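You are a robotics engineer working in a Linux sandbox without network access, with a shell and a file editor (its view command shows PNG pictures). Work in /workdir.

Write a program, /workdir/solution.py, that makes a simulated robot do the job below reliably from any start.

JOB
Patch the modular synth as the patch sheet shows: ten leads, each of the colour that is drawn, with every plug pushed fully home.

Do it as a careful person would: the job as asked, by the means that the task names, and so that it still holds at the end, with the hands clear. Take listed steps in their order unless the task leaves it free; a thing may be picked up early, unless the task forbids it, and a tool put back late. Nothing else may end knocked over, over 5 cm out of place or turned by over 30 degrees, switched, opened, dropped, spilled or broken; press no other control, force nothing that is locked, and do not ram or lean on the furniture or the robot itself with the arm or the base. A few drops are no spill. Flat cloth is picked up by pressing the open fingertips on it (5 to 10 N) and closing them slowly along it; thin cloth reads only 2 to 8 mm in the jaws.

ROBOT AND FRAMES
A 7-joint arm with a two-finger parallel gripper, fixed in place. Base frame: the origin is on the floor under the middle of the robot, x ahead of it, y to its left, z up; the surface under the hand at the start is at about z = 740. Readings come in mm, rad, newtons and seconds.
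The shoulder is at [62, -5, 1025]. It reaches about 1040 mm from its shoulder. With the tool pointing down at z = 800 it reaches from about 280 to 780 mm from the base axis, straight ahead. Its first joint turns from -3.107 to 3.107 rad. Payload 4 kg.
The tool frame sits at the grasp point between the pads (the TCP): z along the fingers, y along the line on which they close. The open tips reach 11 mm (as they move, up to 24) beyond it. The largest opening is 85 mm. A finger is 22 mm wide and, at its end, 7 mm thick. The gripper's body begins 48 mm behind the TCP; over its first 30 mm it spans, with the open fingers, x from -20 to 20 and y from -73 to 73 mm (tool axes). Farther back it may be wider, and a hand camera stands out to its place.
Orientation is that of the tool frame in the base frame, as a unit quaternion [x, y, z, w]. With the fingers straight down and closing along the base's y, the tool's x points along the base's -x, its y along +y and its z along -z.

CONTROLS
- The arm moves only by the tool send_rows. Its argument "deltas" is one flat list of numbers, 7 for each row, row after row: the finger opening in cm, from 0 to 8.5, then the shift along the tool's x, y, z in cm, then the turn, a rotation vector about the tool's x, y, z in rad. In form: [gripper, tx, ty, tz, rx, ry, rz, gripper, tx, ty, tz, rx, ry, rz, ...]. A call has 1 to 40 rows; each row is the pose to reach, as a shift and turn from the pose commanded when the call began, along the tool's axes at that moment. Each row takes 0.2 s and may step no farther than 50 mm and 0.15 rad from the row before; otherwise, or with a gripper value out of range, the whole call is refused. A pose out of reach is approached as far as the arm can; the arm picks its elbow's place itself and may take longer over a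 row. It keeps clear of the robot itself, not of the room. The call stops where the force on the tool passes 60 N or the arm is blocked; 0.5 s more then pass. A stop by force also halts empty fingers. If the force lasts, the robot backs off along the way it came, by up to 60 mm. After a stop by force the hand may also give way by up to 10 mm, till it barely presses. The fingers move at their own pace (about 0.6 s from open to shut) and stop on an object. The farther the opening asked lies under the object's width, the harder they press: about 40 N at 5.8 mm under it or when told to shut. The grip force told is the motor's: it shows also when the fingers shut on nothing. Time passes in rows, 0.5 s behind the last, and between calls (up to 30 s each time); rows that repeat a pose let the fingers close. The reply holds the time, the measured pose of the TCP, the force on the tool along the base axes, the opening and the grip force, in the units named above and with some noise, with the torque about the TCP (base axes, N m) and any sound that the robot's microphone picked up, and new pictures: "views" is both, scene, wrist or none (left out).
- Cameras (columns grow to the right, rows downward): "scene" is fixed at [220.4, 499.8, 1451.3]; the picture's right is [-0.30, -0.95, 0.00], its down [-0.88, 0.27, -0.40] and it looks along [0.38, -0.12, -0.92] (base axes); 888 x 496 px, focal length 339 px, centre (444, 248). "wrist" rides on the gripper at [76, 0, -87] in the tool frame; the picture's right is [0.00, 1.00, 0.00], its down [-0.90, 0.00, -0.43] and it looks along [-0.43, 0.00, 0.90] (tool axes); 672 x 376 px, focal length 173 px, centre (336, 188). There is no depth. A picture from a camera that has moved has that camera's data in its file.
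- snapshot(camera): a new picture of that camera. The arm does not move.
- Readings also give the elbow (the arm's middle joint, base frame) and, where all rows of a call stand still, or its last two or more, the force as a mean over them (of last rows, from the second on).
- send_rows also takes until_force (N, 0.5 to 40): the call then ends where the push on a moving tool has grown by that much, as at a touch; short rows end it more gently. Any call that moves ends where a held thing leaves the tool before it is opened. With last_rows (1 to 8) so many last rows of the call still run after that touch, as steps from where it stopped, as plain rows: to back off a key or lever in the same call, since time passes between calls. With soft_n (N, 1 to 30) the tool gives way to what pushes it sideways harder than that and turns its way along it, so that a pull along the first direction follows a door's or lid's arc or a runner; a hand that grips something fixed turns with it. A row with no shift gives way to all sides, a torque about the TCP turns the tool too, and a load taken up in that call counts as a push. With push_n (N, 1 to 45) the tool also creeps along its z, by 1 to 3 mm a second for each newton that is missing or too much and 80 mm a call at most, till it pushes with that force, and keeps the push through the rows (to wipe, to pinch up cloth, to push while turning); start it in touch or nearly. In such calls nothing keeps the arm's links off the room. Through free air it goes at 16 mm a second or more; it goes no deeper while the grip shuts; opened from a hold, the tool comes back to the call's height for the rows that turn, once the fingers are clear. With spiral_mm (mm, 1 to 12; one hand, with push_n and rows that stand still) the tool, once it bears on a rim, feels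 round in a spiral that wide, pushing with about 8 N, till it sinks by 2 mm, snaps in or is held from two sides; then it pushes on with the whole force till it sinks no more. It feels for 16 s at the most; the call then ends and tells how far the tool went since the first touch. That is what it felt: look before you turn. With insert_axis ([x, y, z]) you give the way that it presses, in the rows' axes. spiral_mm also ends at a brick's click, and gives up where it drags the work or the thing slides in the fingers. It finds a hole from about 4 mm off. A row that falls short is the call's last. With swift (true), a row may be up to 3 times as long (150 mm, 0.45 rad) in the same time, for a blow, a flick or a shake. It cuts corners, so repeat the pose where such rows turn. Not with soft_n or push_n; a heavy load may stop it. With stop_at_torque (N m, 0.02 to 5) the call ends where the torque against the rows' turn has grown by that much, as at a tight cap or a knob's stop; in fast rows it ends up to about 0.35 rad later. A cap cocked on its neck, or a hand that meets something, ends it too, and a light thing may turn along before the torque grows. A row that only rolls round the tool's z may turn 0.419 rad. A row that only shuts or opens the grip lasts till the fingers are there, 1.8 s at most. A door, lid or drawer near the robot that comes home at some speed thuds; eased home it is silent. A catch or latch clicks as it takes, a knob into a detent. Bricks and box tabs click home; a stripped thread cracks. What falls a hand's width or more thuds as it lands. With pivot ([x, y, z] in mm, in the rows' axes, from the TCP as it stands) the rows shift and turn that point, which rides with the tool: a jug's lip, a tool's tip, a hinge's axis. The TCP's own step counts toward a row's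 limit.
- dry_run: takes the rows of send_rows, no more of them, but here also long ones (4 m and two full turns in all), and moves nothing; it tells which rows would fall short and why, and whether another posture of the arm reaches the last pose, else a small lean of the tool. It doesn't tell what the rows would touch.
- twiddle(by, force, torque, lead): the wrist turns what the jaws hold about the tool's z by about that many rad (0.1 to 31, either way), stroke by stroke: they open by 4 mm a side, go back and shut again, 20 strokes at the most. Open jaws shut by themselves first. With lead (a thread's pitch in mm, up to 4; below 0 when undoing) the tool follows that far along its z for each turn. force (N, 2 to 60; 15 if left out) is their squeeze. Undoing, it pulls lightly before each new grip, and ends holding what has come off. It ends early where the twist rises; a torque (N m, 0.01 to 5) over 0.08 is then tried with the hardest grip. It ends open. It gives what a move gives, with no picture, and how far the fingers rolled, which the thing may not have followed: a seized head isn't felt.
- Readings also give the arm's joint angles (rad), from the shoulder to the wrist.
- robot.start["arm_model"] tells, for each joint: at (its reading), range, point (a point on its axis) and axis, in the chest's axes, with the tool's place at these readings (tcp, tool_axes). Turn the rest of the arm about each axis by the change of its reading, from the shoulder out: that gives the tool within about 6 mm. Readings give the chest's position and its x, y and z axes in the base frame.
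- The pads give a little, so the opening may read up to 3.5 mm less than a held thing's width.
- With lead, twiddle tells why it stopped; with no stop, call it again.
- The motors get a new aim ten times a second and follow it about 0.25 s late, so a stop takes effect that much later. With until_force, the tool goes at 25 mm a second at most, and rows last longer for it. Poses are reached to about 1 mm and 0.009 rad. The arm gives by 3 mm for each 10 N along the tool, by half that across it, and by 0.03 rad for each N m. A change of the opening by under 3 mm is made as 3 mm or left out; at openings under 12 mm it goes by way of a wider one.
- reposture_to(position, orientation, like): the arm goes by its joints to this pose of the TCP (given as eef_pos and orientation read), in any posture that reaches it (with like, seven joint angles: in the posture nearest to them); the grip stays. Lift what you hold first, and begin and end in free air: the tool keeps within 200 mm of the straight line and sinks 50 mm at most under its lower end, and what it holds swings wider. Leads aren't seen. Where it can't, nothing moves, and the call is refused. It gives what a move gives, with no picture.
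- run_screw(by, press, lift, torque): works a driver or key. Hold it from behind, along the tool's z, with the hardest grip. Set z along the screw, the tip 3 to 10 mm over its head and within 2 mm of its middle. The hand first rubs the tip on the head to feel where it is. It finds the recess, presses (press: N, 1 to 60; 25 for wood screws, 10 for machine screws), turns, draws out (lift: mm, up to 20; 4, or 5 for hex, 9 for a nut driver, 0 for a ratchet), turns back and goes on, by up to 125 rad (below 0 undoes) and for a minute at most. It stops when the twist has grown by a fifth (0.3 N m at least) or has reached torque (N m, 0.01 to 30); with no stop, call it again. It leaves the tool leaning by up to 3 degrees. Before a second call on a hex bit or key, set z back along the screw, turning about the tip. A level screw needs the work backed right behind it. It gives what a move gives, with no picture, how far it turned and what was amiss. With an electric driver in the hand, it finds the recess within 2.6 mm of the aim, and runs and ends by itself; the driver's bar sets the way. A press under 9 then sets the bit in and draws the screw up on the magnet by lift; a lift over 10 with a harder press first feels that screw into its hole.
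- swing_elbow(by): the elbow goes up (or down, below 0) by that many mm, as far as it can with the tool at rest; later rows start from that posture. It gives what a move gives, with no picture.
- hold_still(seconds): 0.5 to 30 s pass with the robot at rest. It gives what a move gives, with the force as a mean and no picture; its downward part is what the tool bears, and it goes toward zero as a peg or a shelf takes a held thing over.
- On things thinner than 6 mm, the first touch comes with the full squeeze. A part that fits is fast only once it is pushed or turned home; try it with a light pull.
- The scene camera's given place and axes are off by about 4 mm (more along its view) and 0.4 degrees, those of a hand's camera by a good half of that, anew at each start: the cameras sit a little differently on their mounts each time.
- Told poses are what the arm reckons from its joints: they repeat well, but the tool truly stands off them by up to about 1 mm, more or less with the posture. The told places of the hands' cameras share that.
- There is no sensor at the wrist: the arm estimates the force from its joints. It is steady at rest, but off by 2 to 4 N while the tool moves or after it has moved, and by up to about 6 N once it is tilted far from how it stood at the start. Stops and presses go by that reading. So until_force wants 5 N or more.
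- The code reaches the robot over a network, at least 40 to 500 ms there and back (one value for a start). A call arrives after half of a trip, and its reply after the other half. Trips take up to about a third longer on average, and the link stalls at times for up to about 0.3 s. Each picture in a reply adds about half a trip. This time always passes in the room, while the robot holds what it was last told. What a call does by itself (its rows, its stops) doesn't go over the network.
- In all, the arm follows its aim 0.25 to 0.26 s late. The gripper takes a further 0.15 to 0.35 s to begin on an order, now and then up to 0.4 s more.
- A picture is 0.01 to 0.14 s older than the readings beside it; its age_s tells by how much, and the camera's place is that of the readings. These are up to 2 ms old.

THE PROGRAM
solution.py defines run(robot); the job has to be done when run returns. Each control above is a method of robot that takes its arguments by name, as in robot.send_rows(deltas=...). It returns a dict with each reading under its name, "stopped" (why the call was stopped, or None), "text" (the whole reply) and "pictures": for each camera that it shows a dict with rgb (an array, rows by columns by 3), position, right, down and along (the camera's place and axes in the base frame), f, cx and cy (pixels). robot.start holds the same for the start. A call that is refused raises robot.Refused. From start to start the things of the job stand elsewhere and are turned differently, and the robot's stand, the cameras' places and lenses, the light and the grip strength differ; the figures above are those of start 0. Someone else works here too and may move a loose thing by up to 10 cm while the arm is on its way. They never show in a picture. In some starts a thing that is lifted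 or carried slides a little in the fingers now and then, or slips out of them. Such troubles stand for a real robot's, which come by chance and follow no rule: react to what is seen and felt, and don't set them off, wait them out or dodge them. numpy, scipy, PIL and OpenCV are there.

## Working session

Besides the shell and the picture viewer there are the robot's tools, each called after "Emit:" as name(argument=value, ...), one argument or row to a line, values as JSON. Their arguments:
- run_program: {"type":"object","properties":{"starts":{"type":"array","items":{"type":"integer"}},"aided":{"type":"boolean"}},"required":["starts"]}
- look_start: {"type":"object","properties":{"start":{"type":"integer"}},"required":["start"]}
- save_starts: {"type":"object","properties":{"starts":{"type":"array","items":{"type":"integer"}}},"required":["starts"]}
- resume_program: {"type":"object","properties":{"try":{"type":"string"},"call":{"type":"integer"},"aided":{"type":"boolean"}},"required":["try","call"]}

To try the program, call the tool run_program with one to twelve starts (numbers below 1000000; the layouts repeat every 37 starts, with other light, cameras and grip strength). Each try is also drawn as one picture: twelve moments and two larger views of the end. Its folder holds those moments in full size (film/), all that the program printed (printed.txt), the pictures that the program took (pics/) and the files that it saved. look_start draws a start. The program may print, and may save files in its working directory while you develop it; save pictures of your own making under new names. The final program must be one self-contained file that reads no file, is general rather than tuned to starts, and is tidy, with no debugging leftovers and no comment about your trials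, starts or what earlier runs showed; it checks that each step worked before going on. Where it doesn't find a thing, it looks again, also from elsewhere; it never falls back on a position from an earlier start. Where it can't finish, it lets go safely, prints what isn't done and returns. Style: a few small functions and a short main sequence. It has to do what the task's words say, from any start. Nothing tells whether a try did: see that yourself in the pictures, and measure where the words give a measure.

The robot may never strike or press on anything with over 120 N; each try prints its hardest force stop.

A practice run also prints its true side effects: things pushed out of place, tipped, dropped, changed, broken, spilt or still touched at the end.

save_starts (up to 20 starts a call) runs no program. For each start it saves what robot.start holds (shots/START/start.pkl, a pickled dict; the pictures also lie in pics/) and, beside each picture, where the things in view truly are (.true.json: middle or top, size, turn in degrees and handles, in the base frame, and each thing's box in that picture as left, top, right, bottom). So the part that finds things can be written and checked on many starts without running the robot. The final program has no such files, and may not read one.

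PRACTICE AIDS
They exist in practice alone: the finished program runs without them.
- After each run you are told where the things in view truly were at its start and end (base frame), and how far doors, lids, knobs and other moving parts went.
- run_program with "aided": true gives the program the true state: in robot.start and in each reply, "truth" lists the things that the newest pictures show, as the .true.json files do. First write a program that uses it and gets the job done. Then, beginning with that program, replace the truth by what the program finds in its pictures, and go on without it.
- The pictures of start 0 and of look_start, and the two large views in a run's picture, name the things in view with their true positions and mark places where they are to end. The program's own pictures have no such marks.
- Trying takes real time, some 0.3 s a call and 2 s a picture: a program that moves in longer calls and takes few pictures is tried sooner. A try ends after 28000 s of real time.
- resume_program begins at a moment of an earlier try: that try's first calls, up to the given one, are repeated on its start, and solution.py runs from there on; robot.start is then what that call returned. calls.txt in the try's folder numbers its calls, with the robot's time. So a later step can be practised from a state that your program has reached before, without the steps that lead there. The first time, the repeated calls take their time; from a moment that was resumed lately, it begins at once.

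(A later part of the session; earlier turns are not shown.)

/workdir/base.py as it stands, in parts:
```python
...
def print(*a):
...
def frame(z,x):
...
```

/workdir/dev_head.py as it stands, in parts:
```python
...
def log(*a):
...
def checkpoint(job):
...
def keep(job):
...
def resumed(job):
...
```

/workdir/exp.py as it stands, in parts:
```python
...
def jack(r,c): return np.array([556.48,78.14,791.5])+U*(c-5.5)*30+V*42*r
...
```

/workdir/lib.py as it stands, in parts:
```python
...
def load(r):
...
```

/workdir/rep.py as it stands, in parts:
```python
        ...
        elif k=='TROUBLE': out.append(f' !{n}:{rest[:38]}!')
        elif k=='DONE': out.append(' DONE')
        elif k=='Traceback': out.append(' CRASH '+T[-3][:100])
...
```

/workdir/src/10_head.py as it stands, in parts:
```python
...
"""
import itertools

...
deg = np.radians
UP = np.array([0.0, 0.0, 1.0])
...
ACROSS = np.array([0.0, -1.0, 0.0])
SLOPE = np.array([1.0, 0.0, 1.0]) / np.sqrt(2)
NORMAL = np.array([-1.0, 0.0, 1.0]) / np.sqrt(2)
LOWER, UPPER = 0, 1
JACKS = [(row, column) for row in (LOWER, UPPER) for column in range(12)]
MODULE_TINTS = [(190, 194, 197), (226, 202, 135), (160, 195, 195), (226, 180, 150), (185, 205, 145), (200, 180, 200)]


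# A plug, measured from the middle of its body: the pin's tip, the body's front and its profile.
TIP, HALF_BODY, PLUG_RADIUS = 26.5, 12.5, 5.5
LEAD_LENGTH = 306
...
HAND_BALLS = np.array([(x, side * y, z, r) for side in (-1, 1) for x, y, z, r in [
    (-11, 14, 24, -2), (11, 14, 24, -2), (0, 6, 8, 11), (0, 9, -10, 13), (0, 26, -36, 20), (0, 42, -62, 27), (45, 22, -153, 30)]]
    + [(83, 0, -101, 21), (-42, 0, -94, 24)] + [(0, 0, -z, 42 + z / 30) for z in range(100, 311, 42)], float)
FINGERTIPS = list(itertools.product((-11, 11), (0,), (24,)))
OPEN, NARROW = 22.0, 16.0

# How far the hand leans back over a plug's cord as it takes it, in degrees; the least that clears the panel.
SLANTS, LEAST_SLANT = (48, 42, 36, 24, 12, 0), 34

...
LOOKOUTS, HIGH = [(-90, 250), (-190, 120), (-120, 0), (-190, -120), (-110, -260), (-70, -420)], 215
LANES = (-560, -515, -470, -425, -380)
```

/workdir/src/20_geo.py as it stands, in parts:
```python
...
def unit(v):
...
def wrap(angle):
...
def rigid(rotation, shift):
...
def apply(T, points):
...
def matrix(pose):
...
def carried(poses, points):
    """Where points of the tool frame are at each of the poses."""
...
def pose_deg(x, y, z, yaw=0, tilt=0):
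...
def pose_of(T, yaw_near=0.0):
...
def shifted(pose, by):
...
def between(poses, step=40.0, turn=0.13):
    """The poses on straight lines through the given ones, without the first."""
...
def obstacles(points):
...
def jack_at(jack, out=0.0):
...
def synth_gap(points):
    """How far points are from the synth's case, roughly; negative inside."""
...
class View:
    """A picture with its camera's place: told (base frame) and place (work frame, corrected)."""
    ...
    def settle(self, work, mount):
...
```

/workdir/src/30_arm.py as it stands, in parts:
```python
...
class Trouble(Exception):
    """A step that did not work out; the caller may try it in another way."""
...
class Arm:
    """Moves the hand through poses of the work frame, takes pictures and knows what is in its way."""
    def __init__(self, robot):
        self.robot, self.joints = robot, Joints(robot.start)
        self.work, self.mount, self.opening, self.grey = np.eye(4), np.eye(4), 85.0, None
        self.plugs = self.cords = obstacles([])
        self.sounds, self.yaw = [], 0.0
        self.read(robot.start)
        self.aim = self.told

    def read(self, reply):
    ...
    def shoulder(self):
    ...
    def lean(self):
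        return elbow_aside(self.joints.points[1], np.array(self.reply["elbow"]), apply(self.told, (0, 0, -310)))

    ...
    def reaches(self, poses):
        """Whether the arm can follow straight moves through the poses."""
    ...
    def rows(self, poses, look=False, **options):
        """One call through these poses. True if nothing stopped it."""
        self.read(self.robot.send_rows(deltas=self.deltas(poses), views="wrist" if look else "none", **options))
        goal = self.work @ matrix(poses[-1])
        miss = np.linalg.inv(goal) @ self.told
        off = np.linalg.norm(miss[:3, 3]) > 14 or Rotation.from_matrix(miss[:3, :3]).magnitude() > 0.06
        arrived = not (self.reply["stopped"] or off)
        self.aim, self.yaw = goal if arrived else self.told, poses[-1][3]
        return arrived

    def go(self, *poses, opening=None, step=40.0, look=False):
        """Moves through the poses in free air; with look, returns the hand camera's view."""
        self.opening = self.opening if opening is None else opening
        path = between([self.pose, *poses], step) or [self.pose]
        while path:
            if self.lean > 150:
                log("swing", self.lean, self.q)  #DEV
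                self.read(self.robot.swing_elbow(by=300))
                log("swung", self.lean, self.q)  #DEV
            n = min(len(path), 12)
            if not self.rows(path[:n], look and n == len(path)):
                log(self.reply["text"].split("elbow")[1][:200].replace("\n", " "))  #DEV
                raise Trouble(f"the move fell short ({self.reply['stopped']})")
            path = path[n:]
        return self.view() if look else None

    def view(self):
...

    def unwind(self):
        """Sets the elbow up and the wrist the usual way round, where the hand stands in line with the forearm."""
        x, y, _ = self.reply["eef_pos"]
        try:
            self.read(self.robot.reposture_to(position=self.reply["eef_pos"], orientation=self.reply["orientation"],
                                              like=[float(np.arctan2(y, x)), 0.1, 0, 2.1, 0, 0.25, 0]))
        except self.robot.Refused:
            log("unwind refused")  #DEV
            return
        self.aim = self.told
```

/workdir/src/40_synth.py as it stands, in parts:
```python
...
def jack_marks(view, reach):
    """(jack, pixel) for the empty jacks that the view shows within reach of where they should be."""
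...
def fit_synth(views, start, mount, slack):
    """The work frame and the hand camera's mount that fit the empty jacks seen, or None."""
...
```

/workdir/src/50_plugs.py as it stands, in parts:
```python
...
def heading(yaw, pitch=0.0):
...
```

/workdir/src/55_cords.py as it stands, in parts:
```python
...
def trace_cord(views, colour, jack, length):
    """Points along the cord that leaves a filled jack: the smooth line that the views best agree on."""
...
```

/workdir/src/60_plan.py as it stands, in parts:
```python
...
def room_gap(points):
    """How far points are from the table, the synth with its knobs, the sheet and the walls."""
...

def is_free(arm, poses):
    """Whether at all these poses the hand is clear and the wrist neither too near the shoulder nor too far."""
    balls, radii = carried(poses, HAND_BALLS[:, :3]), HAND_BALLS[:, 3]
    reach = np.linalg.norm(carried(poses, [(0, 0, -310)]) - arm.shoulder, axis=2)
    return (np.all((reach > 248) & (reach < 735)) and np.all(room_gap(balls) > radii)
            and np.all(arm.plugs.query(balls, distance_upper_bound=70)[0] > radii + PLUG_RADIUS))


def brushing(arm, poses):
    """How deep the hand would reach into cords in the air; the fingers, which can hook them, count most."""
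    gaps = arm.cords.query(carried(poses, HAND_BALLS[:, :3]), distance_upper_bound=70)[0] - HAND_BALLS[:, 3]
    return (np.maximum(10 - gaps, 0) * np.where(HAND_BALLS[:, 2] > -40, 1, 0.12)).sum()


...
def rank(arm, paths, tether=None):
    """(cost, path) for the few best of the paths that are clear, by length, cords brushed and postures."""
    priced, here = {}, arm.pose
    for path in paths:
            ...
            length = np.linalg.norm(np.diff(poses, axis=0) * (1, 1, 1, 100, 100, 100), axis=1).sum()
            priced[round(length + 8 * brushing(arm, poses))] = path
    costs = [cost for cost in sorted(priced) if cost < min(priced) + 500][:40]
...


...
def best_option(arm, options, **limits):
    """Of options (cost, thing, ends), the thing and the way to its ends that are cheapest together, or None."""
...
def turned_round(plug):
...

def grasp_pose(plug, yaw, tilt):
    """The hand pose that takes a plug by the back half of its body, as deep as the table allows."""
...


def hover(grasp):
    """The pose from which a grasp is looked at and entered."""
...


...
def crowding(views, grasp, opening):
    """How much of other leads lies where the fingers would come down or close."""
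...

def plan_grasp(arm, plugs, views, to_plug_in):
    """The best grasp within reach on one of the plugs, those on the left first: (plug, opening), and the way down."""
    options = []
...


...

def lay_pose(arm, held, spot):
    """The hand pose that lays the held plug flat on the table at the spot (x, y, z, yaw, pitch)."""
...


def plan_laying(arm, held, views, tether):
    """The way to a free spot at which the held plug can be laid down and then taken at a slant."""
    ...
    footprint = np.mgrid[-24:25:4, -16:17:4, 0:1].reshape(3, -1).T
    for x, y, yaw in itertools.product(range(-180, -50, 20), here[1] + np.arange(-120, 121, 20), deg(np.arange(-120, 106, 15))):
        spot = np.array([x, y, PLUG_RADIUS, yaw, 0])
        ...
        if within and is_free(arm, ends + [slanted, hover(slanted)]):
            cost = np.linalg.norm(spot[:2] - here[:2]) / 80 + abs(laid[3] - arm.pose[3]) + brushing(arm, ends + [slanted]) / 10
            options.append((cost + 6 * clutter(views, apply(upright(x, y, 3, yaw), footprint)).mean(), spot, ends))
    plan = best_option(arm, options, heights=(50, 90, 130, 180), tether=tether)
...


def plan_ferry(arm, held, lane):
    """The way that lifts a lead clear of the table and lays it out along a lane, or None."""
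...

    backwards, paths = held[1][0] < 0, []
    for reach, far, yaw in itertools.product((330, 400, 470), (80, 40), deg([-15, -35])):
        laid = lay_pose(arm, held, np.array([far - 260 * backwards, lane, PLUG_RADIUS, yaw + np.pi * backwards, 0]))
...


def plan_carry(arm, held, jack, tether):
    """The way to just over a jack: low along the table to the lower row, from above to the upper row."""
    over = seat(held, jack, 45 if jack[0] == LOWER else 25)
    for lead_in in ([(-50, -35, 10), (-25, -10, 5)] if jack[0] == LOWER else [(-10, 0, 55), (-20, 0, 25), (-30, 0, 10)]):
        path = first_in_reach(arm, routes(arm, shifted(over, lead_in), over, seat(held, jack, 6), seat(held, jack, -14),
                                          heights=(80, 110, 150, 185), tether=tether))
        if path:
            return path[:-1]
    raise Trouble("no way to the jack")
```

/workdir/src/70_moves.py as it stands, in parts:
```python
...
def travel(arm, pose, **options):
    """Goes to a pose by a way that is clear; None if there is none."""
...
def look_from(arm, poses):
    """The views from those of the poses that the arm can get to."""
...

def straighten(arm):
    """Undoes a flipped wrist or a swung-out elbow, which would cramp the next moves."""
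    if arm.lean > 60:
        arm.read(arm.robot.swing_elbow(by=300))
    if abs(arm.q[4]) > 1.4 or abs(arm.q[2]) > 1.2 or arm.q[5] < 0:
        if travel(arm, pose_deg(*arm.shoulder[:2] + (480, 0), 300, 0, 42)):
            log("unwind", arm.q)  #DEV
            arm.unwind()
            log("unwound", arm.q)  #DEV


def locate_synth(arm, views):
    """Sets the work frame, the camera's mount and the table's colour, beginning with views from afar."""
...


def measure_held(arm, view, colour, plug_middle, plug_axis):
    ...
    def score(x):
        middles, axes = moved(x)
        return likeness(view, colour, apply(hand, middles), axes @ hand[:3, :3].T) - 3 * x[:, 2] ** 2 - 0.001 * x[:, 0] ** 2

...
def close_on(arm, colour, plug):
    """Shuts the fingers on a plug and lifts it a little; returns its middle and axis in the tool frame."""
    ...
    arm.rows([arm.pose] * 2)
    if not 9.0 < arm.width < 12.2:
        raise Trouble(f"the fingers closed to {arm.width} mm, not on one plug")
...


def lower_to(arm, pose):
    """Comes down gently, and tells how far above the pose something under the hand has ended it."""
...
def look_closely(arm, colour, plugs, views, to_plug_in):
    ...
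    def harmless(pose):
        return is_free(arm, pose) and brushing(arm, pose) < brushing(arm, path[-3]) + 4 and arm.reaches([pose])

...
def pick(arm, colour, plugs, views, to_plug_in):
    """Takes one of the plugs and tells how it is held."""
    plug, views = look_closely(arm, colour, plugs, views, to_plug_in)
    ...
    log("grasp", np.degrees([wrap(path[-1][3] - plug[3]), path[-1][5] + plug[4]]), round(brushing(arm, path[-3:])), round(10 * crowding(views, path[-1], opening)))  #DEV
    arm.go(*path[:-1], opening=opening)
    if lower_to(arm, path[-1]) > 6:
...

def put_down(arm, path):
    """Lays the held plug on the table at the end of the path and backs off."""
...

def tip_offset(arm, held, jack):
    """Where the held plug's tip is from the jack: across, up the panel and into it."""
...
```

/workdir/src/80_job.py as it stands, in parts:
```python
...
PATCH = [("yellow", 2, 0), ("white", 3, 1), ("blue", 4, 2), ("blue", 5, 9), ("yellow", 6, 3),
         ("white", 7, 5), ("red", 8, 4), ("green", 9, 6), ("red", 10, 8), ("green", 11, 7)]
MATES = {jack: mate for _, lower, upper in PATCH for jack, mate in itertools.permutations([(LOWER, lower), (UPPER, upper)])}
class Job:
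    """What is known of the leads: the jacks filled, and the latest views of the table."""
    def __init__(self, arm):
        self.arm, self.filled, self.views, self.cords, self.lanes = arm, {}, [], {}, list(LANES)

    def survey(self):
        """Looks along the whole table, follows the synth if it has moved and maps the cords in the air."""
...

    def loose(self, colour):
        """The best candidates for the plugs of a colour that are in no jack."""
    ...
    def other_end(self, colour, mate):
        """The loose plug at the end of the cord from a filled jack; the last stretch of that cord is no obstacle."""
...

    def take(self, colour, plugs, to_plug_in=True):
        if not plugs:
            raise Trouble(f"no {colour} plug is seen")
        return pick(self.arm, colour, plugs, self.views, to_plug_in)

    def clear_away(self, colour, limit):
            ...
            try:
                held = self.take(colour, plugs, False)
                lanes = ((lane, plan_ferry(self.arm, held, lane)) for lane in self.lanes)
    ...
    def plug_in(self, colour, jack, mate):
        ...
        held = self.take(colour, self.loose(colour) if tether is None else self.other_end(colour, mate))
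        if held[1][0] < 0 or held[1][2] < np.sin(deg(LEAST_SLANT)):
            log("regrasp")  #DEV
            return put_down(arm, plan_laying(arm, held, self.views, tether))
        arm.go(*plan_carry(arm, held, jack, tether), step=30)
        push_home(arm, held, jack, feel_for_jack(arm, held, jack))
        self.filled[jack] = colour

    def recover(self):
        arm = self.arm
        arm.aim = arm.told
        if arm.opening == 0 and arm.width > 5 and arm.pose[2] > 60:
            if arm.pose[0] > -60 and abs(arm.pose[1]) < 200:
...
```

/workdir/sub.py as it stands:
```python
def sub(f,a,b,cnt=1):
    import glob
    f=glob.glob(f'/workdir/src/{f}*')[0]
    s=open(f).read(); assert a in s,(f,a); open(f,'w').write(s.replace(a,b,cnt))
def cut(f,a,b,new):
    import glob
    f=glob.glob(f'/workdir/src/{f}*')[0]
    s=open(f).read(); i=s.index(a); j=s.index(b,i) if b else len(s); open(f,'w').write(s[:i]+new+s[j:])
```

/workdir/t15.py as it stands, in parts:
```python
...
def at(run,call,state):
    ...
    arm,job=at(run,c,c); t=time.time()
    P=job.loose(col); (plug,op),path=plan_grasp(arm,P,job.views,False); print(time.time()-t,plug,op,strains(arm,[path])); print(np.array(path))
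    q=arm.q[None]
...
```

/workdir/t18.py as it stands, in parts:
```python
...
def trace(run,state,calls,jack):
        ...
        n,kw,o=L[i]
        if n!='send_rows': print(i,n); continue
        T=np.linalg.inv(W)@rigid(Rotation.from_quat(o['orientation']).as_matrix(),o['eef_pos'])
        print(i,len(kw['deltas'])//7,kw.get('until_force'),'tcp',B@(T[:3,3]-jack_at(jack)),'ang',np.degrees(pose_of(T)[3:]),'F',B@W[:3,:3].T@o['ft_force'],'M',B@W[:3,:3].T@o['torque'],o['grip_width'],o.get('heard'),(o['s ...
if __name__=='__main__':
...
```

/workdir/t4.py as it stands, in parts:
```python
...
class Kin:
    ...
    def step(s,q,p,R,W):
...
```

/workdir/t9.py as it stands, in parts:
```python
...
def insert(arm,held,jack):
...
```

```bash
cd /workdir && cat > t21.py <<'EOF'
from lib import *
import collections,re
C=collections.Counter(); keys=collections.Counter()
for d in sorted(glob.glob('runs/0*')):
    try: L=load(d.split('/')[1])
    except Exception: continue
    if not L: continue
    aim=None; pend=None
    for i,(n,kw,o) in enumerate(L):
        for k in o: keys[k]+=1
        if 'orientation' not in o or n=='dry_run': continue
        T=rigid(Rotation.from_quat(o['orientation']).as_matrix(),o['eef_pos'])
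        if o.get('stopped'): C[re.sub(r'[\d.]+','N',o['stopped'])[:200]]+=1
        if n=='send_rows' and aim is not None:
            D=np.array(kw['deltas']).reshape(-1,7)[-1]; S=rigid(Rotation.from_rotvec(D[4:]).as_matrix(),D[1:4]*10); goal=aim@S
            if pend is not None:
                print('    next',i,'if goal kept',np.linalg.norm((goal-T)[:3,3]).round(1),'if reset',np.linalg.norm((pend@S-T)[:3,3]).round(1),o['stopped']); 
                if np.linalg.norm((goal-T)[:3,3])>np.linalg.norm((pend@S-T)[:3,3]): goal=pend@S
                pend=None
            miss=np.linalg.inv(goal)@T; e=np.linalg.norm(miss[:3,3]); a=Rotation.from_matrix(miss[:3,:3]).magnitude()
            if not o['stopped'] and (e>14 or a>0.06) and not kw.get('push_n'): print(d,i,round(e,1),round(a,2),o['ft_force'],[k for k in o if k not in L[0][2] and k not in('stopped','text')]); pend=T
            aim=T if o['stopped'] else goal
        else:
            if n=='swing_elbow' and aim is not None and np.linalg.norm((aim-T)[:3,3])>2: print('swing moved',d,i,np.linalg.norm((aim-T)[:3,3]).round(1),o['stopped'])
            aim=T if n!='swing_elbow' or aim is None else aim
for k,v in C.items(): print(v,k)
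print(keys)
EOF
python3 t21.py 2>&1 | tail -60 | cut -c1-900
```

```text
runs/011_start0 12 19.5 0.0 [1.6, 0.6, -0.3] []
    next 13 if goal kept 19.4 if reset 0.5 None
runs/011_start0 16 16.2 0.0 [1.6, 0.7, 0.0] []
    next 17 if goal kept 16.2 if reset 1.0 None
runs/011_start0 19 15.9 0.01 [-2.8, -3.9, 1.4] ['mean force']
    next 20 if goal kept 17.6 if reset 2.6 None
runs/012_start0 66 49.7 0.01 [1.0, -0.7, -0.3] ['out of reach, approached as far as the arm can', "joints allow a turn about the tool's z of"]
    next 67 if goal kept 49.7 if reset 0.0 None
runs/013_start3 29 222.9 0.77 [0.9, 0.0, -0.3] ['out of reach, approached as far as the arm can', "joints allow a turn about the tool's z of"]
    next 30 if goal kept 237.9 if reset 9.0 None
runs/015_start1 101 37.7 0.01 [-0.9, -0.4, -1.2] ['out of reach, approached as far as the arm can', "joints allow a turn about the tool's z of"]
    next 102 if goal kept 37.6 if reset 0.1 None
runs/016_start0 470 16.5 0.01 [-3.1, -10.8, 13.0] ["joints allow a turn about the tool's z of"]
    next 471 if goal kept 4.1 if reset 14.7 None
swing moved runs/016_start3 208 27.3 None
runs/016_start3 209 27.1 0.13 [-0.3, 1.0, 1.2] ['mean force', "joints allow a turn about the tool's z of", 'hardest press of base, trunk or arm so far', 'stops so far']
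swing moved runs/016_start8 362 3.0 None
swing moved runs/016_start8 367 2.4 None
swing moved runs/016_start8 404 2.2 None
1 stopped in row N: it sank and bears again, or is held from two sides; the commanded pose is now the measured one
70 stopped in row N: the force on the tool changed by as much as was asked; the commanded pose now lies on the row's line, as far along as the tool got
2 stopped in row N: the force on the tool passed its limit at N N (the readings are from after the stop); the commanded pose is now the measured one
3 stopped in row N: the arm was blocked (forearm on something outside); the commanded pose is now the measured one
2 stopped in row N: the arm was blocked; the commanded pose is now the measured one
Counter({'stopped': 3074, 'text': 3074, 'pictures': 3074, 'clock': 2192, 'eef_pos': 2192, 'orientation': 2192, 'ft_force': 2192, 'torque': 2192, 'grip_width': 2192, 'gripper_force': 2192, 'joint angles': 2192, 'elbow': 2192, 'chest position': 2192, 'chest axes': 2192, "joints allow a turn about the tool's z of": 2112, 'every row is in reach': 856, 'mean force': 267, 'stops so far': 51, 'out of reach, approached as far as the arm can': 42, 'hardest press of base, trunk or arm so far': 28, 'arm_model': 24, 'heard': 23, 'stopped in row 7': 20, 'stopped in row 6': 17, 'taken': 16, 'stopped in row 8': 11, 'would fall short': 10, 'stopped in row 5': 10, 'the tool went since the first touch': 5, 'stopped in row 15': 4, 'stopped in row 14': 3, 'stopped in row 16': 3, 'stopped in row 3': 3, 'stopped in row 11': 3, 'stopped in row 22': 2, 'the forearm leant on something, up to 6 N': 1, 'stopped in
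```

```bash
cd /workdir && cat > t22.py <<'EOF'
from t15 import *
arm,job=at('016_start0',456,456); L=load('016_start0')
for i in range(462,472):
    if L[i][0]=='dry_run': continue
    arm.read(L[i][2]); print(i,L[i][0],pose_of(arm.hand),arm.force,arm.width)
EOF
python3 t22.py; python3 - <<'EOF'
import cv2
im=cv2.imread('/workdir/runs/016_start0/film.png'); print(im.shape); cv2.imwrite('/workdir/v/a.png',im[620:])
EOF
```

```text
462 send_rows [-71.8   73.88  90.96   1.65  -0.     0.52] [ 0.15 -0.42  1.2 ] 21.7
464 send_rows [-72.66 100.32  42.06   1.66   0.     0.58] [-0.89 -2.07  1.6 ] 21.7
465 send_rows [-72.87 100.1   27.56   1.65   0.     0.58] [-0.25 -1.84  2.5 ] 21.7
466 send_rows [-72.94 100.31  27.46   1.65   0.     0.58] [-0.31 -1.87  2.5 ] 10.8
467 send_rows [-70.39  70.3   88.06   1.65   0.     0.58] [ 0.24 -1.91  1.3 ] 10.8
469 send_rows [-41.47 121.77 186.06   0.7    0.     0.14] [-0.4  -5.45 -5.1 ] 10.8
470 send_rows [  3.73 163.46 143.16  -0.02  -0.01   0.06] [-9.74 -5.61 13.  ] 10.8
471 send_rows [-16.82 161.64 149.76  -0.02  -0.01   0.06] [-3.73 -5.15 -4.3 ] 10.8
(1000, 1280, 3)
```

View /workdir/v/a.png

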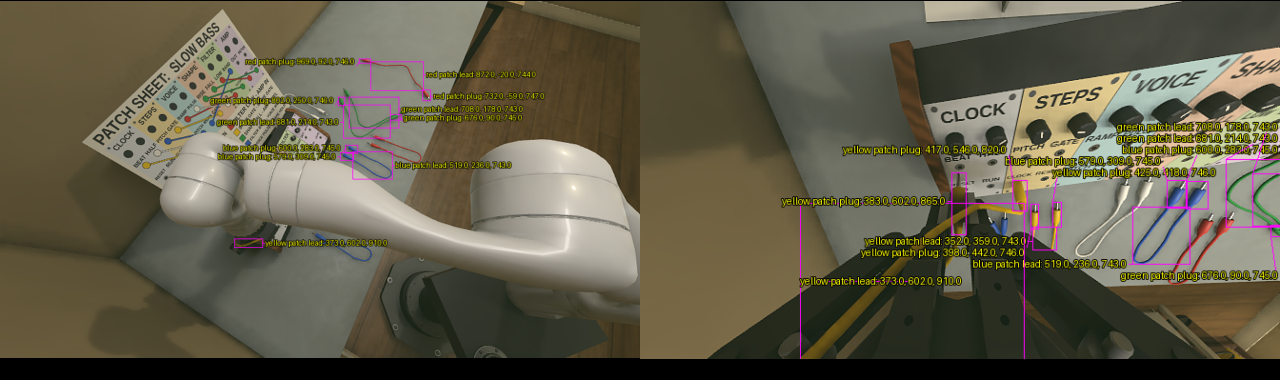

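```bash
cd /workdir && cat > e2.py <<'EOF'
from sub import *
sub('10','SLANTS, LEAST_SLANT = (48, 42, 36, 24, 12, 0), 34','SLANTS, LEAST_SLANT = (48, 42, 36, 24, 12, 0, -12, -24), 34')
sub('10','OPEN, NARROW = 22.0, 16.0\n','OPEN, NARROW = 22.0, 16.0\nUPPER_ARM, FOREARM, WRIST = 421.0, 314.5, 310.0\n')
sub('10','(200, 180, 200)]\n\n\n','(200, 180, 200)]\n\n')
sub('30','apply(self.told, (0, 0, -310))','apply(self.told, (0, 0, -WRIST))')
sub('30','self.sounds, self.yaw = [], 0.0','self.sounds, self.failed_grasps, self.yaw = [], [], 0.0')
cut('30','''        goal = self.work @ matrix(poses[-1])''','''    def go(self''','''        goal, stopped = self.work @ matrix(poses[-1]), self.reply["stopped"] or ""
        if "row's line" in stopped:
            line = unit((goal - self.aim)[:3, 3])
            self.aim = rigid(goal[:3, :3], goal[:3, 3] + line * (line @ (self.told - goal)[:3, 3]))
        else:
            self.aim = self.told if stopped or "out of reach" in self.reply["text"] else goal
        self.yaw = poses[-1][3]
        return not stopped and np.linalg.norm((goal - self.told)[:3, 3]) < 14

''')
cut('30','''            if self.lean > 150:''','''            n = min''','''            self.raise_elbow(120)
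''')
sub('30','''    def unwind(self):''','''    def raise_elbow(self, allowed):
        if self.lean > allowed:
            log("swing", round(self.lean), self.q)  #DEV
            self.read(self.robot.swing_elbow(by=300))
            self.aim = self.told

    def unwind(self):''')
cut('60','def is_free(arm, poses):','def brushing','''def cramp(arm, poses):
    """How near the poses bring the arm to folding up, to its full stretch or to a straight wrist, where it swings about."""
    frames = matrix(np.atleast_2d(poses))
    span = frames[:, :3, 3] - WRIST * frames[:, :3, 2] - arm.shoulder
    reach, left = np.linalg.norm(span, axis=1, keepdims=True), unit(np.cross(UP, span))
    along = (UPPER_ARM ** 2 - FOREARM ** 2 + reach ** 2) / (2 * reach)
    forearm = unit(span - along * unit(span) - np.sqrt(np.maximum(UPPER_ARM ** 2 - along ** 2, 0)) * np.cross(unit(span), left))
    back, aside = ((frames[:, :3, 2] * way).sum(1) for way in (np.cross(left, forearm), left))
    return max(360 - reach.min(), 0) / 12 + max(reach.max() - 715, 0) / 2 + max(0.42 - np.hypot(np.maximum(back, 0), aside).min(), 0) / 0.035


def is_free(arm, poses):
    """Whether at all these poses the hand is clear of the room and the plugs in jacks, and the arm not too cramped."""
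    balls, radii = carried(poses, HAND_BALLS[:, :3]), HAND_BALLS[:, 3]
    return (np.all(room_gap(balls) > radii) and cramp(arm, poses) < 9
            and np.all(arm.plugs.query(balls, distance_upper_bound=70)[0] > radii + PLUG_RADIUS))


''')
sub('60','priced[round(length + 8 * brushing(arm, poses))] = path','priced[round(length + 8 * brushing(arm, poses) + 300 * cramp(arm, poses))] = path')
cut('60','def grasp_pose','def hover','''def grasp_pose(plug, yaw, tilt, back=0.0):
    """The hand pose that takes a plug by the back half of its body, or so much farther back, as deep as the table allows."""
    pose = np.array([0, 0, 0, yaw, 0, tilt])
    turn, lean = matrix(pose)[:3, :3], np.clip((tilt + plug[4]) / deg(35), 0, 1)
    pose = shifted(pose, plug[:3] - (6.5 * lean + back) * heading(*plug[3:5]) - turn @ (-5 * lean, 0, 18 + abs(back) / 8))
    return shifted(pose, max(0.5 - apply(matrix(pose), FINGERTIPS)[:, 2].min(), 0) * UP)


''')
cut('60','def plan_grasp','def lay_pose','''def plan_grasp(arm, plugs, views, wanted):
    """The best grasp within reach on one of the plugs, those on the left first: (plug, opening), and the way down.

    A grasp that will not do for a jack comes second, and has about the wanted slant; so does one by the plug's tail.
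    """
    options = []
    for plug, backwards, slant, skew, tail in itertools.product(plugs, (False, True), SLANTS, (0, 10, -10, 20, -20), (0, 27)):
        taken, bearing = turned_round(plug) if backwards else plug, arm.bearing(plug)
        yaw = bearing + wrap(taken[3] + deg(skew) - bearing)
        grasp = grasp_pose(taken, yaw, deg(slant) - taken[4] * (not backwards), -tail if backwards else tail)
        way_in = [hover(grasp), shifted(grasp, 14 * UP), grasp]
        if abs(yaw - bearing) < deg(150) and not (tail and skew) and is_free(arm, way_in):
            fits = wanted is None and slant >= LEAST_SLANT and not (backwards or tail or abs(skew) > 10)
            cost = (48 - slant) / 12 if fits else 6 + abs(slant - (wanted or 12)) / 24 + backwards + tail / 9
            crowd, opening = min((4 * crowding(views, grasp, opening) + 0.6 * (opening < OPEN), opening) for opening in (OPEN, NARROW))
            cost += (skew / 10) ** 2 + crowd + brushing(arm, between([way_in[0], *way_in], 20.0)) / 4 - plug[1] / 25
            cost += 4 * sum(np.linalg.norm((grasp - other) * (1, 1, 1, 30, 30, 30)) < 12 for other in arm.failed_grasps)
            options.append((cost, (plug, opening), way_in))
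    plan = best_option(arm, options)
    if not plan:
        raise Trouble("no way to take the plug")
    return plan


def lined_up(held, twist=0.0):
    """The hand's rotation that points the held plug into the panel, twisted about it, and its tip in the tool frame."""
    middle, axis = held
    turn = matrix(np.array([0, 0, 0, 0, 0, np.arctan2(axis[2], axis[0]) - np.pi / 4]))[:3, :3]
    return Rotation.from_rotvec(twist * NORMAL).as_matrix() @ turn, middle + TIP * axis


def seat(grip, jack, out, aside=(0.0, 0.0)):
    """The hand pose that holds a lined-up plug over a jack, its tip this far out."""
    turn, tip = grip
    return pose_of(rigid(turn, jack_at(jack, out) + aside[0] * ACROSS + aside[1] * SLOPE - turn @ tip))


''')
sub('60','''abs(laid[3] - arm.pose[3]) + brushing(arm, ends + [slanted]) / 10
''','''abs(laid[3] - arm.pose[3]) + brushing(arm, ends + [slanted]) / 4
            cost += cramp(arm, [slanted, hover(slanted)])
''')
sub('60','(330, 400, 470), (80, 40), deg([-15, -35])','(330, 400, 470), (80, 40), deg([-15, -35])')
cut('60','def plan_carry',None,'''def plan_carry(arm, held, jack, tether):
    """How to line the plug up, and the way to just over a jack: low to the lower row, from above to the upper row."""
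    options = []
    for twist in (0, 15, -15, 30, -30):
        grip = lined_up(held, deg(twist))
        over = seat(grip, jack, 45 if jack[0] == LOWER else 25)
        for k, lead_in in enumerate([(-50, -35, 10), (-25, -10, 5)] if jack[0] == LOWER else [(-10, 0, 55), (-20, 0, 25), (-30, 0, 10)]):
            options.append((abs(twist) / 10 + k, grip, [shifted(over, lead_in), over, seat(grip, jack, 6), seat(grip, jack, -14)]))
    plan = best_option(arm, options, heights=(80, 110, 150, 185), tether=tether)
    if not plan:
        raise Trouble("no way to the jack")
    return plan[0], plan[1][:-1]
''')
cut('70','def straighten','def locate_synth','''def straighten(arm):
    """Undoes a swung-out elbow or a wound-up arm, which would cramp the next moves."""
    arm.raise_elbow(60)
    if abs(arm.q[4]) > 2 or abs(arm.q[2]) > 1.2 or arm.q[5] < 0:
        if travel(arm, pose_deg(*arm.shoulder[:2] + (480, 0), 300, 0, 35)):
            log("unwind", arm.q)  #DEV
            arm.unwind()
            log("unwound", arm.q)  #DEV


''')
sub('70','- 3 * x[:, 2] ** 2','- 10 * x[:, 2] ** 2')
sub('70','if not 9.0 < arm.width < 12.2:','if not 2.0 < arm.width < 12.2:')
sub('70','''        return is_free(arm, pose) and brushing(arm, pose) < brushing(arm, path[-3]) + 4 and arm.reaches([pose])''',
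'''        return (is_free(arm, pose) and cramp(arm, pose) < cramp(arm, path[-3]) + 3
                and brushing(arm, pose) < brushing(arm, path[-3]) + 4 and arm.reaches([pose]))''')
for _ in range(5): sub('70','to_plug_in','wanted')
cut('70','''    arm.go(*path[:-1], opening=opening)''','def put_down','''    arm.failed_grasps.append(path[-1])
    arm.go(*path[:-1], opening=opening)
    if lower_to(arm, path[-1]) > 6:
        raise Trouble("something is under the fingers")
    held = close_on(arm, colour, plug)
    arm.failed_grasps.pop()
    return held


''')
cut('70','def tip_offset',None,'''def tip_offset(arm, grip, jack):
    """Where the held plug's tip is from the jack: across, up the panel and into it."""
    return np.array([ACROSS, SLOPE, -NORMAL]) @ (apply(arm.hand, grip[1]) - jack_at(jack))


def feel_for_jack(arm, grip, jack):
    """Pokes straight at the panel, in a widening pattern, till the pin goes in. Returns the aim."""
    pattern = [(1.3 * i, 1.5 * j + 0.75 * (i % 2)) for i in range(-2, 3) for j in range(-6, 7)]
    surface = 0.0
    for aside in sorted(pattern, key=lambda p: np.hypot(p[0] * 1.6, p[1]))[:30]:
        arm.go(shifted(arm.pose, (tip_offset(arm, grip, jack)[2] + 3 - surface) * NORMAL), seat(grip, jack, 3 - surface, aside))
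        arm.aim = arm.told
        arm.rows([seat(grip, jack, out - surface, aside) for out in np.arange(1.5, -8.1, -1.2)], until_force=9)
        depth = tip_offset(arm, grip, jack)[2]
        log("poke", np.round(aside, 1), tip_offset(arm, grip, jack), round(arm.force @ NORMAL, 1), arm.reply["stopped"] is not None, arm.width)  #DEV
        if arm.width < 9:
            raise Trouble("the plug slipped")
        if depth > surface + 3.5 or "snap" in arm.sounds[-1]:
            return aside
        surface = min(surface, depth)
    raise Trouble("the pin did not find the jack")


def push(arm, grip, jack, aside, force):
    """Pushes the plug in, eases off and opens the fingers. True if it snapped home."""
    if "snap" not in arm.sounds[-1]:
        depths = np.arange(tip_offset(arm, grip, jack)[2] + 1.5, 17 + 0.45 * force, 1.2)
        arm.rows([seat(grip, jack, -depth, aside) for depth in depths], until_force=force)
    log("push", tip_offset(arm, grip, jack), round(arm.force @ NORMAL, 1), arm.reply.get("heard"), arm.width)  #DEV
    snapped = "snap" in arm.sounds[-1]
    across, up, depth = tip_offset(arm, grip, jack)
    arm.go(seat(grip, jack, -depth, (across, up)))
    arm.go(opening=17)
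    return snapped


def push_home(arm, grip, jack, aside):
    """Pushes the plug home, with a fresh grip if it sticks, and draws the fingers off. True if it snapped home."""
    snapped = push(arm, grip, jack, aside, 18)
    for force in (22, 28, 32):
        if not snapped:
            grip = grip[0], grip[1] * (1, 0, 1)
            arm.go(seat(grip, jack, -9))
            arm.go(arm.pose, arm.pose, opening=0)
            snapped = push(arm, grip, jack, (0, 0), force)
    arm.go(shifted(arm.pose, 30 * UP), pose_deg(arm.pose[0] - 15, arm.pose[1], HIGH - 10, 0, 20))
    return snapped
''')
sub('80','def take(self, colour, plugs, to_plug_in=True):','def take(self, colour, plugs, wanted=None):')
sub('80','self.views, to_plug_in)','self.views, wanted)')
sub('80','held = self.take(colour, plugs, False)','''far = np.hypot(*(80, self.lanes[0]) - self.arm.shoulder[:2])
                held = self.take(colour, plugs, np.clip((far - 620) / 5, 12, 42))''')
sub('80','if held[1][0] < 0 or held[1][2] < np.sin(deg(LEAST_SLANT)):','if held[1][0] < 0 or held[1][2] < np.sin(deg(LEAST_SLANT)) or arm.width < 10 or held[0][2] > 27:')
sub('80','''        arm.go(*plan_carry(arm, held, jack, tether), step=30)
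        push_home(arm, held, jack, feel_for_jack(arm, held, jack))
''','''        grip, path = plan_carry(arm, held, jack, tether)
        arm.go(*path, step=30)
        if not push_home(arm, grip, jack, feel_for_jack(arm, grip, jack)):
            raise Trouble("the plug did not snap in")
''')
sub('80','''        arm.aim = arm.told
''','')
EOF
python3 e2.py && sed -i 's/plan_grasp(arm,P,job.views,False)/plan_grasp(arm,P,job.views,12)/' t15.py && python3 t15.py 2>&1 | grep -E '^\[(True|False)|Error|^[0-9]' ; python3 build.py dev
```

```text
3.341514825820923 [-123.1   206.41    7.39   -0.14   -0.05    0.59] 22.0 [0.]
[False, False, False, True, True] 0.17086267471313477
1.52001953125 [102.72 288.38  11.18   2.83  -0.37   0.7 ] 22.0 [0.]
[True, True, True, False, False] 0.20737123489379883
```

```bash
cd /workdir && python3 t15.py 2>&1 | tail -12
```

```text
 [  58.47  295.66  170.     -0.14    0.      0.63]
 [  58.47  295.66   89.54   -0.14    0.      0.63]
 [  90.49  291.16   45.05   -0.14    0.      0.63]
 [  90.49  291.16   31.05   -0.14    0.      0.63]]
[[ 1.44  1.1   0.21  0.93  0.37  0.68 -1.  ]]
[True, True, True, False, False] 0.22130155563354492
Traceback (most recent call last):
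  File "/workdir/t15.py", line 20, in <module>
    t=time.time(); print(plan_laying(arm,held,job.views,None)[-1],time.time()-t)
                         ~~~~~~~~~~~^^^^^^^^^^^^^^^^^^^^^^^^^
  File "SRC", line 736, in plan_laying
lib.Trouble: no place to lay the plug down
```

```bash
cd /workdir && cat > e3.py <<'EOF'
from sub import *
sub('60','here[1] + np.arange(-120, 121, 20)','here[1] + np.arange(-200, 141, 20)')
sub('30','self.sounds, self.failed_grasps, self.yaw = [], [], 0.0','self.sounds, self.failed_grasps, self.held, self.yaw = [], [], None, 0.0')
sub('70','''    held = close_on(arm, colour, plug)
    arm.failed_grasps.pop()
    return held
''','''    arm.held = close_on(arm, colour, plug)
    arm.failed_grasps.pop()
''')
sub('70','"""Takes one of the plugs and tells how it is held."""','"""Takes one of the plugs and notes how it is held."""')
sub('30','''        self.opening = self.opening if opening is None else opening
''','''        if opening is not None:
            self.opening, self.held = opening, None
''')
cut('80','    def survey','    def loose','''    def look_round(self):
        straighten(self.arm)
        self.views = look_from(self.arm, [pose_deg(x, y, HIGH, 0, 8) for x, y in LOOKOUTS[::1 if self.arm.pose[1] > -90 else -1]])

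    def follow_synth(self):
        """Moves the work frame along if the synth has been shifted."""
        arm = self.arm
        frames = fit_synth(self.views, arm.work, arm.mount, 0.01)
        if not frames:
            log("RELOCATE")  #DEV
            locate_synth(arm, self.views)
            self.look_round()
        elif np.abs(apply(np.linalg.inv(arm.work) @ frames[0], np.outer((-1, 1), 165 * ACROSS)) - np.outer((-1, 1), 165 * ACROSS)).max() > 1.5:
            log("SHIFTED")  #DEV
            arm.work = frames[0]
        self.views = [view.settle(arm.work, arm.mount) for view in self.views]

    def survey(self):
        """Looks along the whole table, checks that the plugs are still in their jacks and maps the cords in the air."""
        arm = self.arm
        self.look_round()
        self.follow_synth()
        empty = [jack for view in self.views for jack, _ in jack_marks(view, 1.5)]
        if set(empty) & set(self.filled): log("EMPTY", [jack for jack in empty if jack in self.filled])  #DEV
        self.filled = {jack: colour for jack, colour in self.filled.items() if empty.count(jack) < 2}
        self.cords = {jack: trace_cord(self.views, colour, jack, LEAD_LENGTH // 2 if MATES[jack] in self.filled else LEAD_LENGTH)
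                      for jack, colour in self.filled.items()}
        arm.cords = obstacles([point for cord in self.cords.values() for point in cord])
        arm.plugs = obstacles([jack_at(jack, out) for jack in self.filled for out in (8, 22)])
        keep(self)  #DEV

''')
cut('80','    def take',None,'''    def take(self, colour, plugs, wanted=None):
        if not plugs:
            raise Trouble(f"no {colour} plug is seen")
        pick(self.arm, colour, plugs, self.views, wanted)

    def park(self, colour, plugs):
        """Carries a lead to a free lane on the right."""
        arm = self.arm
        self.take(colour, plugs, np.clip((np.hypot(*(80, self.lanes[0]) - arm.shoulder[:2]) - 620) / 5, 12, 42))
        for lane in self.lanes:
            path = plan_ferry(arm, arm.held, lane)
            if path:
                log("lane", lane)  #DEV
                self.lanes.remove(lane)
                return put_down(arm, path)
        raise Trouble("no way to a lane")

    def plug_in(self, colour, jack):
        """Puts a plug into the jack, or lays it down so that it can be taken as the jack needs it."""
        arm, mate = self.arm, MATES[jack]
        self.tether = jack_at(mate, 30) if mate in self.filled else None
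        self.take(colour, self.loose(colour) if self.tether is None else self.other_end(colour, mate))
        middle, axis = arm.held
        if axis[0] < 0 or axis[2] < np.sin(deg(LEAST_SLANT)) or arm.width < 10 or middle[2] > 27:
            log("regrasp")  #DEV
            return put_down(arm, plan_laying(arm, arm.held, self.views, self.tether))
        grip, path = plan_carry(arm, arm.held, jack, self.tether)
        arm.go(*path, step=30)
        if not push_home(arm, grip, jack, feel_for_jack(arm, grip, jack)):
            raise Trouble("the plug did not snap in")
        self.filled[jack] = colour

    def let_go(self):
        """Gets the hand empty and clear after a step that went wrong."""
        arm = self.arm
        with contextlib.suppress(Trouble):
            if synth_gap(apply(arm.hand, (0, 0, 20))) < 40:
                arm.go(shifted(arm.pose, 30 * NORMAL))
            if arm.held and arm.width > 2:
                put_down(arm, plan_laying(arm, arm.held, self.views, self.tether))
        with contextlib.suppress(Trouble):
            arm.go(opening=OPEN)
            arm.go(hover(arm.pose) if arm.pose[2] < 60 else arm.pose)

    def attempt(self, step, *arguments):
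        """Tries a step, and then looks at what has come of it."""
        log("STEP", arguments[0], arguments[1] if step == self.plug_in else (2, len(self.lanes)), self.arm.q); checkpoint(self)  #DEV
        try:
            step(*arguments)
        except Trouble as trouble:
            log("TROUBLE", trouble)  #DEV
            self.let_go()
        self.survey()


def run(robot):
    arm = Arm(robot)
    job = Job(arm)
    if not resumed(job):  #DEV
        locate_synth(arm, [View(picture) for picture in robot.start["pictures"].values()]); job.survey()  #DEV
    first_use = {}
    for colour, lower, _ in PATCH:
        first_use.setdefault(colour, jack_at((LOWER, lower))[1] + (-70 if first_use else 20))
    for colour in sorted(first_use, key=lambda colour: [patch[0] for patch in PATCH[::-1]].index(colour)):
        for _ in range(4):
            plugs = [plug for plug in job.loose(colour) if plug[1] > first_use[colour]]
            if plugs and job.lanes and not job.filled:
                job.attempt(job.park, colour, plugs)
            else:
                break
    steps = [step for colour, lower, upper in PATCH for step in ((colour, (LOWER, lower)), (colour, (UPPER, upper)))]
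    steps.insert(15, steps.pop(7))
    for colour, jack in steps:
        for _ in range(5):
            if jack not in job.filled:
                job.attempt(job.plug_in, colour, jack)
        if jack not in job.filled: return  #DEV
    log("DONE")  #DEV
''')
sub('80','''self.arm, self.filled, self.views, self.cords, self.lanes = arm, {}, [], {}, list(LANES)''','''self.arm, self.filled, self.views, self.cords, self.lanes, self.tether = arm, {}, [], {}, list(LANES), None''')
sub('10','import itertools','import contextlib\nimport itertools')
sub('70','''def straighten(arm):
    """Undoes a swung-out elbow or a wound-up arm, which would cramp the next moves."""
''','''def straighten(arm):
    """Undoes a swung-out elbow or a wound-up arm, which would cramp the next moves."""
    arm.opening = OPEN
''')
EOF
python3 e3.py && python3 build.py dev && sed -i "s/elif k=='DONE'/elif k in('EMPTY','SHIFTED','RELOCATE'): out.append(f' <{n}:{k}{rest}>')\n        elif k=='DONE'/" rep.py
```

```text
(no output)
```

Emit:
run_program(
  starts=[0,1,3,8],
)

```text
start 0: the program ran to its end; ended at 1292 s after 918 calls; force stops 0; side effects: none; picture: runs/017_start0/film.png
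truly, at the start (base frame, mm): yellow patch lead middle [345.0, 366.0, 743.0]; yellow patch plug middle [397.0, 445.0, 745.0], turned 136.0 degrees; yellow patch plug middle [421.0, 421.0, 745.0], turned 136.0 degrees; blue patch lead middle [519.0, 236.0, 743.0]; blue patch plug middle [579.0, 309.0, 745.0], turned 130.0 degrees; blue patch plug middle [600.0, 283.0, 745.0], turned 130.0 degrees; yellow patch lead middle [144.0, 522.0, 743.0]; yellow patch plug middle [217.0, 581.0, 745.0], turned 118.0 degrees; yellow patch plug middle [233.0, 551.0, 745.0], turned 118.0 degrees; red patch lead middle [468.0, 787.0, 743.0]; red patch plug middle [377.0, 775.0, 745.0], turned 108.0 degrees; red patch plug middle [384.0, 742.0, 745.0], turned 109.0 degrees; green patch lead middle [421.0, 221.0, 743.0]; green patch plug middle [465.0, 304.0, 745.0], turned 142.0 degrees; green patch plug middle [491.0, 283.0, 745.0], turned 142.0 degrees; green patch lead middle [315.0, 443.0, 743.0]
truly, at the end (base frame, mm): yellow patch lead middle [353.0, 568.0, 842.0]; yellow patch plug middle [428.0, 566.0, 798.0], turned 133.0 degrees; yellow patch plug middle [408.0, 630.0, 827.0], turned 108.0 degrees; blue patch lead middle [417.0, 469.0, 795.0]; blue patch plug middle [459.0, 388.0, 748.0], turned 40.0 degrees; blue patch plug middle [490.0, 501.0, 798.0], turned 133.0 degrees; yellow patch lead middle [419.0, 436.0, 775.0]; yellow patch plug middle [511.0, 480.0, 798.0], turned 138.0 degrees; yellow patch plug middle [421.0, 320.0, 745.0], turned 17.0 degrees; red patch lead middle [875.0, 59.0, 745.0]; red patch plug middle [986.0, 163.0, 745.0], turned -48.0 degrees; red patch plug middle [733.0, 7.0, 747.0], turned 111.0 degrees; green patch lead middle [850.0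, 90.0, 746.0]; green patch plug middle [829.0, -25.0, 746.0], turned -6.0 degrees; green patch plug middle [950.0, 145.0, 747.0], turned 115.0 degrees; green patch lead middle [671.0, 220.0, 743.0]

start 1: the program ran to its end; ended at 1257 s after 858 calls; force stops 0; side effects: none; picture: runs/017_start1/film.png
truly, at the start (base frame, mm): yellow patch lead middle [308.0, 83.0, 744.0]; yellow patch plug middle [394.0, 117.0, 746.0], turned 101.0 degrees; yellow patch plug middle [404.0, 89.0, 745.0], turned 100.0 degrees; blue patch lead middle [356.0, -104.0, 743.0]; blue patch plug middle [447.0, -81.0, 745.0], turned 94.0 degrees; blue patch plug middle [449.0, -114.0, 745.0], turned 94.0 degrees; yellow patch lead middle [453.0, 379.0, 743.0]; yellow patch plug middle [541.0, 414.0, 745.0], turned 101.0 degrees; yellow patch plug middle [548.0, 381.0, 745.0], turned 102.0 degrees; red patch lead middle [711.0, 381.0, 743.0]; red patch plug middle [617.0, 380.0, 745.0], turned 101.0 degrees; red patch plug middle [623.0, 347.0, 745.0], turned 101.0 degrees; green patch lead middle [346.0, -20.0, 743.0]; green patch plug middle [440.0, -12.0, 745.0], turned 84.0 degrees; green patch plug middle [437.0, -46.0, 745.0], turned 84.0 degrees; green patch lead middle [369.0, 113.0, 743.0]
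truly, at the end (base frame, mm): yellow patch lead middle [508.0, 231.0, 853.0]; yellow patch plug middle [560.0, 182.0, 798.0], turned 84.0 degrees; yellow patch plug middle [596.0, 238.0, 827.0], turned 74.0 degrees; blue patch lead middle [509.0, 184.0, 842.0]; blue patch plug middle [590.0, 179.0, 827.0], turned 117.0 degrees; blue patch plug middle [555.0, 122.0, 798.0], turned 94.0 degrees; yellow patch lead middle [492.0, 98.0, 784.0]; yellow patch plug middle [549.0, 62.0, 798.0], turned 89.0 degrees; yellow patch plug middle [492.0, 16.0, 746.0], turned 158.0 degrees; red patch lead middle [416.0, -518.0, 746.0]; red patch plug middle [553.0, -508.0, 745.0], turned 100.0 degrees; green patch lead middle [449.0, -305.0, 743.0]; green patch plug middle [553.0, -396.0, 746.0], turned 45.0 degrees; green patch plug middle [313.0, -324.0, 746.0], turned -75.0 degrees; green patch lead middle [439.0, -420.0, 743.0]; green patch plug middle [546.0, -485.0, 746.0], turned 47.0 degrees

start 3: the program ran to its end; ended at 676 s after 439 calls; force stops 0; side effects: none; picture: runs/017_start3/film.png
truly, at the start (base frame, mm): yellow patch lead middle [254.0, 293.0, 743.0]; yellow patch plug middle [317.0, 363.0, 745.0], turned 127.0 degrees; yellow patch plug middle [338.0, 336.0, 745.0], turned 127.0 degrees; blue patch lead middle [437.0, 141.0, 743.0]; blue patch plug middle [481.0, 223.0, 745.0], turned 142.0 degrees; blue patch plug middle [508.0, 202.0, 745.0], turned 142.0 degrees; yellow patch lead middle [76.0, 475.0, 743.0]; yellow patch plug middle [161.0, 516.0, 745.0], turned 105.0 degrees; yellow patch plug middle [170.0, 483.0, 745.0], turned 105.0 degrees; red patch lead middle [328.0, 687.0, 743.0]; red patch plug middle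 [266.0, 617.0, 745.0], turned 149.0 degrees; red patch plug middle [295.0, 599.0, 745.0], turned 149.0 degrees; green patch lead middle [364.0, 198.0, 744.0]; green patch plug middle [425.0, 265.0, 745.0], turned 125.0 degrees; green patch plug middle [450.0, 244.0, 745.0], turned 128.0 degrees; green patch lead middle [224.0, 335.0, 743.0]
truly, at the end (base frame, mm): yellow patch lead middle [293.0, 429.0, 771.0]; yellow patch plug middle [368.0, 464.0, 798.0], turned 121.0 degrees; yellow patch plug middle [367.0, 372.0, 746.0], turned 80.0 degrees; blue patch lead middle [437.0, 141.0, 743.0]; blue patch plug middle [481.0, 223.0, 745.0], turned 142.0 degrees; blue patch plug middle [508.0, 202.0, 745.0], turned 142.0 degrees; yellow patch lead middle [587.0, 116.0, 746.0]; yellow patch plug middle [731.0, 135.0, 746.0], turned 94.0 degrees; yellow patch plug middle [488.0, 10.0, 746.0], turned -34.0 degrees; red patch lead middle [749.0, -20.0, 743.0]; red patch plug middle [653.0, -116.0, 747.0], turned 136.0 degrees; red patch plug middle [885.0, -33.0, 746.0], turned -103.0 degrees; green patch lead middle [635.0, 36.0, 744.0]; green patch plug middle [762.0, 104.0, 747.0], turned 113.0 degrees; green patch plug middle [582.0, -97.0, 746.0], turned -16.0 degrees; green patch lead middle [829.0, -116.0, 744.0]

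start 8: the program ran to its end; ended at 2098 s after 1145 calls; force stops 0; side effects: none; picture: runs/017_start8/film.png
truly, at the start (base frame, mm): yellow patch lead middle [363.0, 53.0, 743.0]; yellow patch plug middle [456.0, 72.0, 745.0], turned 91.0 degrees; yellow patch plug middle [457.0, 38.0, 745.0], turned 91.0 degrees; blue patch lead middle [292.0, -143.0, 743.0]; blue patch plug middle [384.0, -126.0, 745.0], turned 92.0 degrees; blue patch plug middle [385.0, -160.0, 745.0], turned 89.0 degrees; yellow patch lead middle [357.0, 306.0, 743.0]; yellow patch plug middle [448.0, 332.0, 745.0], turned 95.0 degrees; yellow patch plug middle [451.0, 298.0, 745.0], turned 95.0 degrees; red patch lead middle [626.0, 305.0, 743.0]; red patch plug middle [534.0, 324.0, 745.0], turned 89.0 degrees; red patch plug middle [533.0, 290.0, 745.0], turned 89.0 degrees; green patch lead middle [364.0, -99.0, 743.0]; green patch plug middle [453.0, -68.0, 745.0], turned 98.0 degrees; green patch plug middle [458.0, -102.0, 745.0], turned 99.0 degrees; green patch lead middle [354.0, 112.0, 743.0]
truly, at the end (base frame, mm): yellow patch lead middle [483.0, 171.0, 855.0]; yellow patch plug middle [534.0, 120.0, 798.0], turned 85.0 degrees; yellow patch plug middle [567.0, 178.0, 827.0], turned 66.0 degrees; blue patch lead middle [539.0, 125.0, 841.0]; blue patch plug middle [563.0, 118.0, 827.0], turned 173.0 degrees; blue patch plug middle [530.0, 61.0, 798.0], turned 84.0 degrees; yellow patch lead middle [479.0, 66.0, 834.0]; yellow patch plug middle [561.0, 88.0, 827.0], turned -168.0 degrees; yellow patch plug middle [526.0, 1.0, 798.0], turned 89.0 degrees; red patch lead middle [483.0, -407.0, 745.0]; red patch plug middle [563.0, -466.0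, 747.0], turned -120.0 degrees; red patch plug middle [384.0, -435.0, 746.0], turned 95.0 degrees; green patch lead middle [423.0, -538.0, 746.0]; green patch plug middle [296.0, -470.0, 746.0], turned -121.0 degrees; green patch plug middle [566.0, -520.0, 747.0], turned 98.0 degrees; green patch lead middle [413.0, -476.0, 743.0]
```

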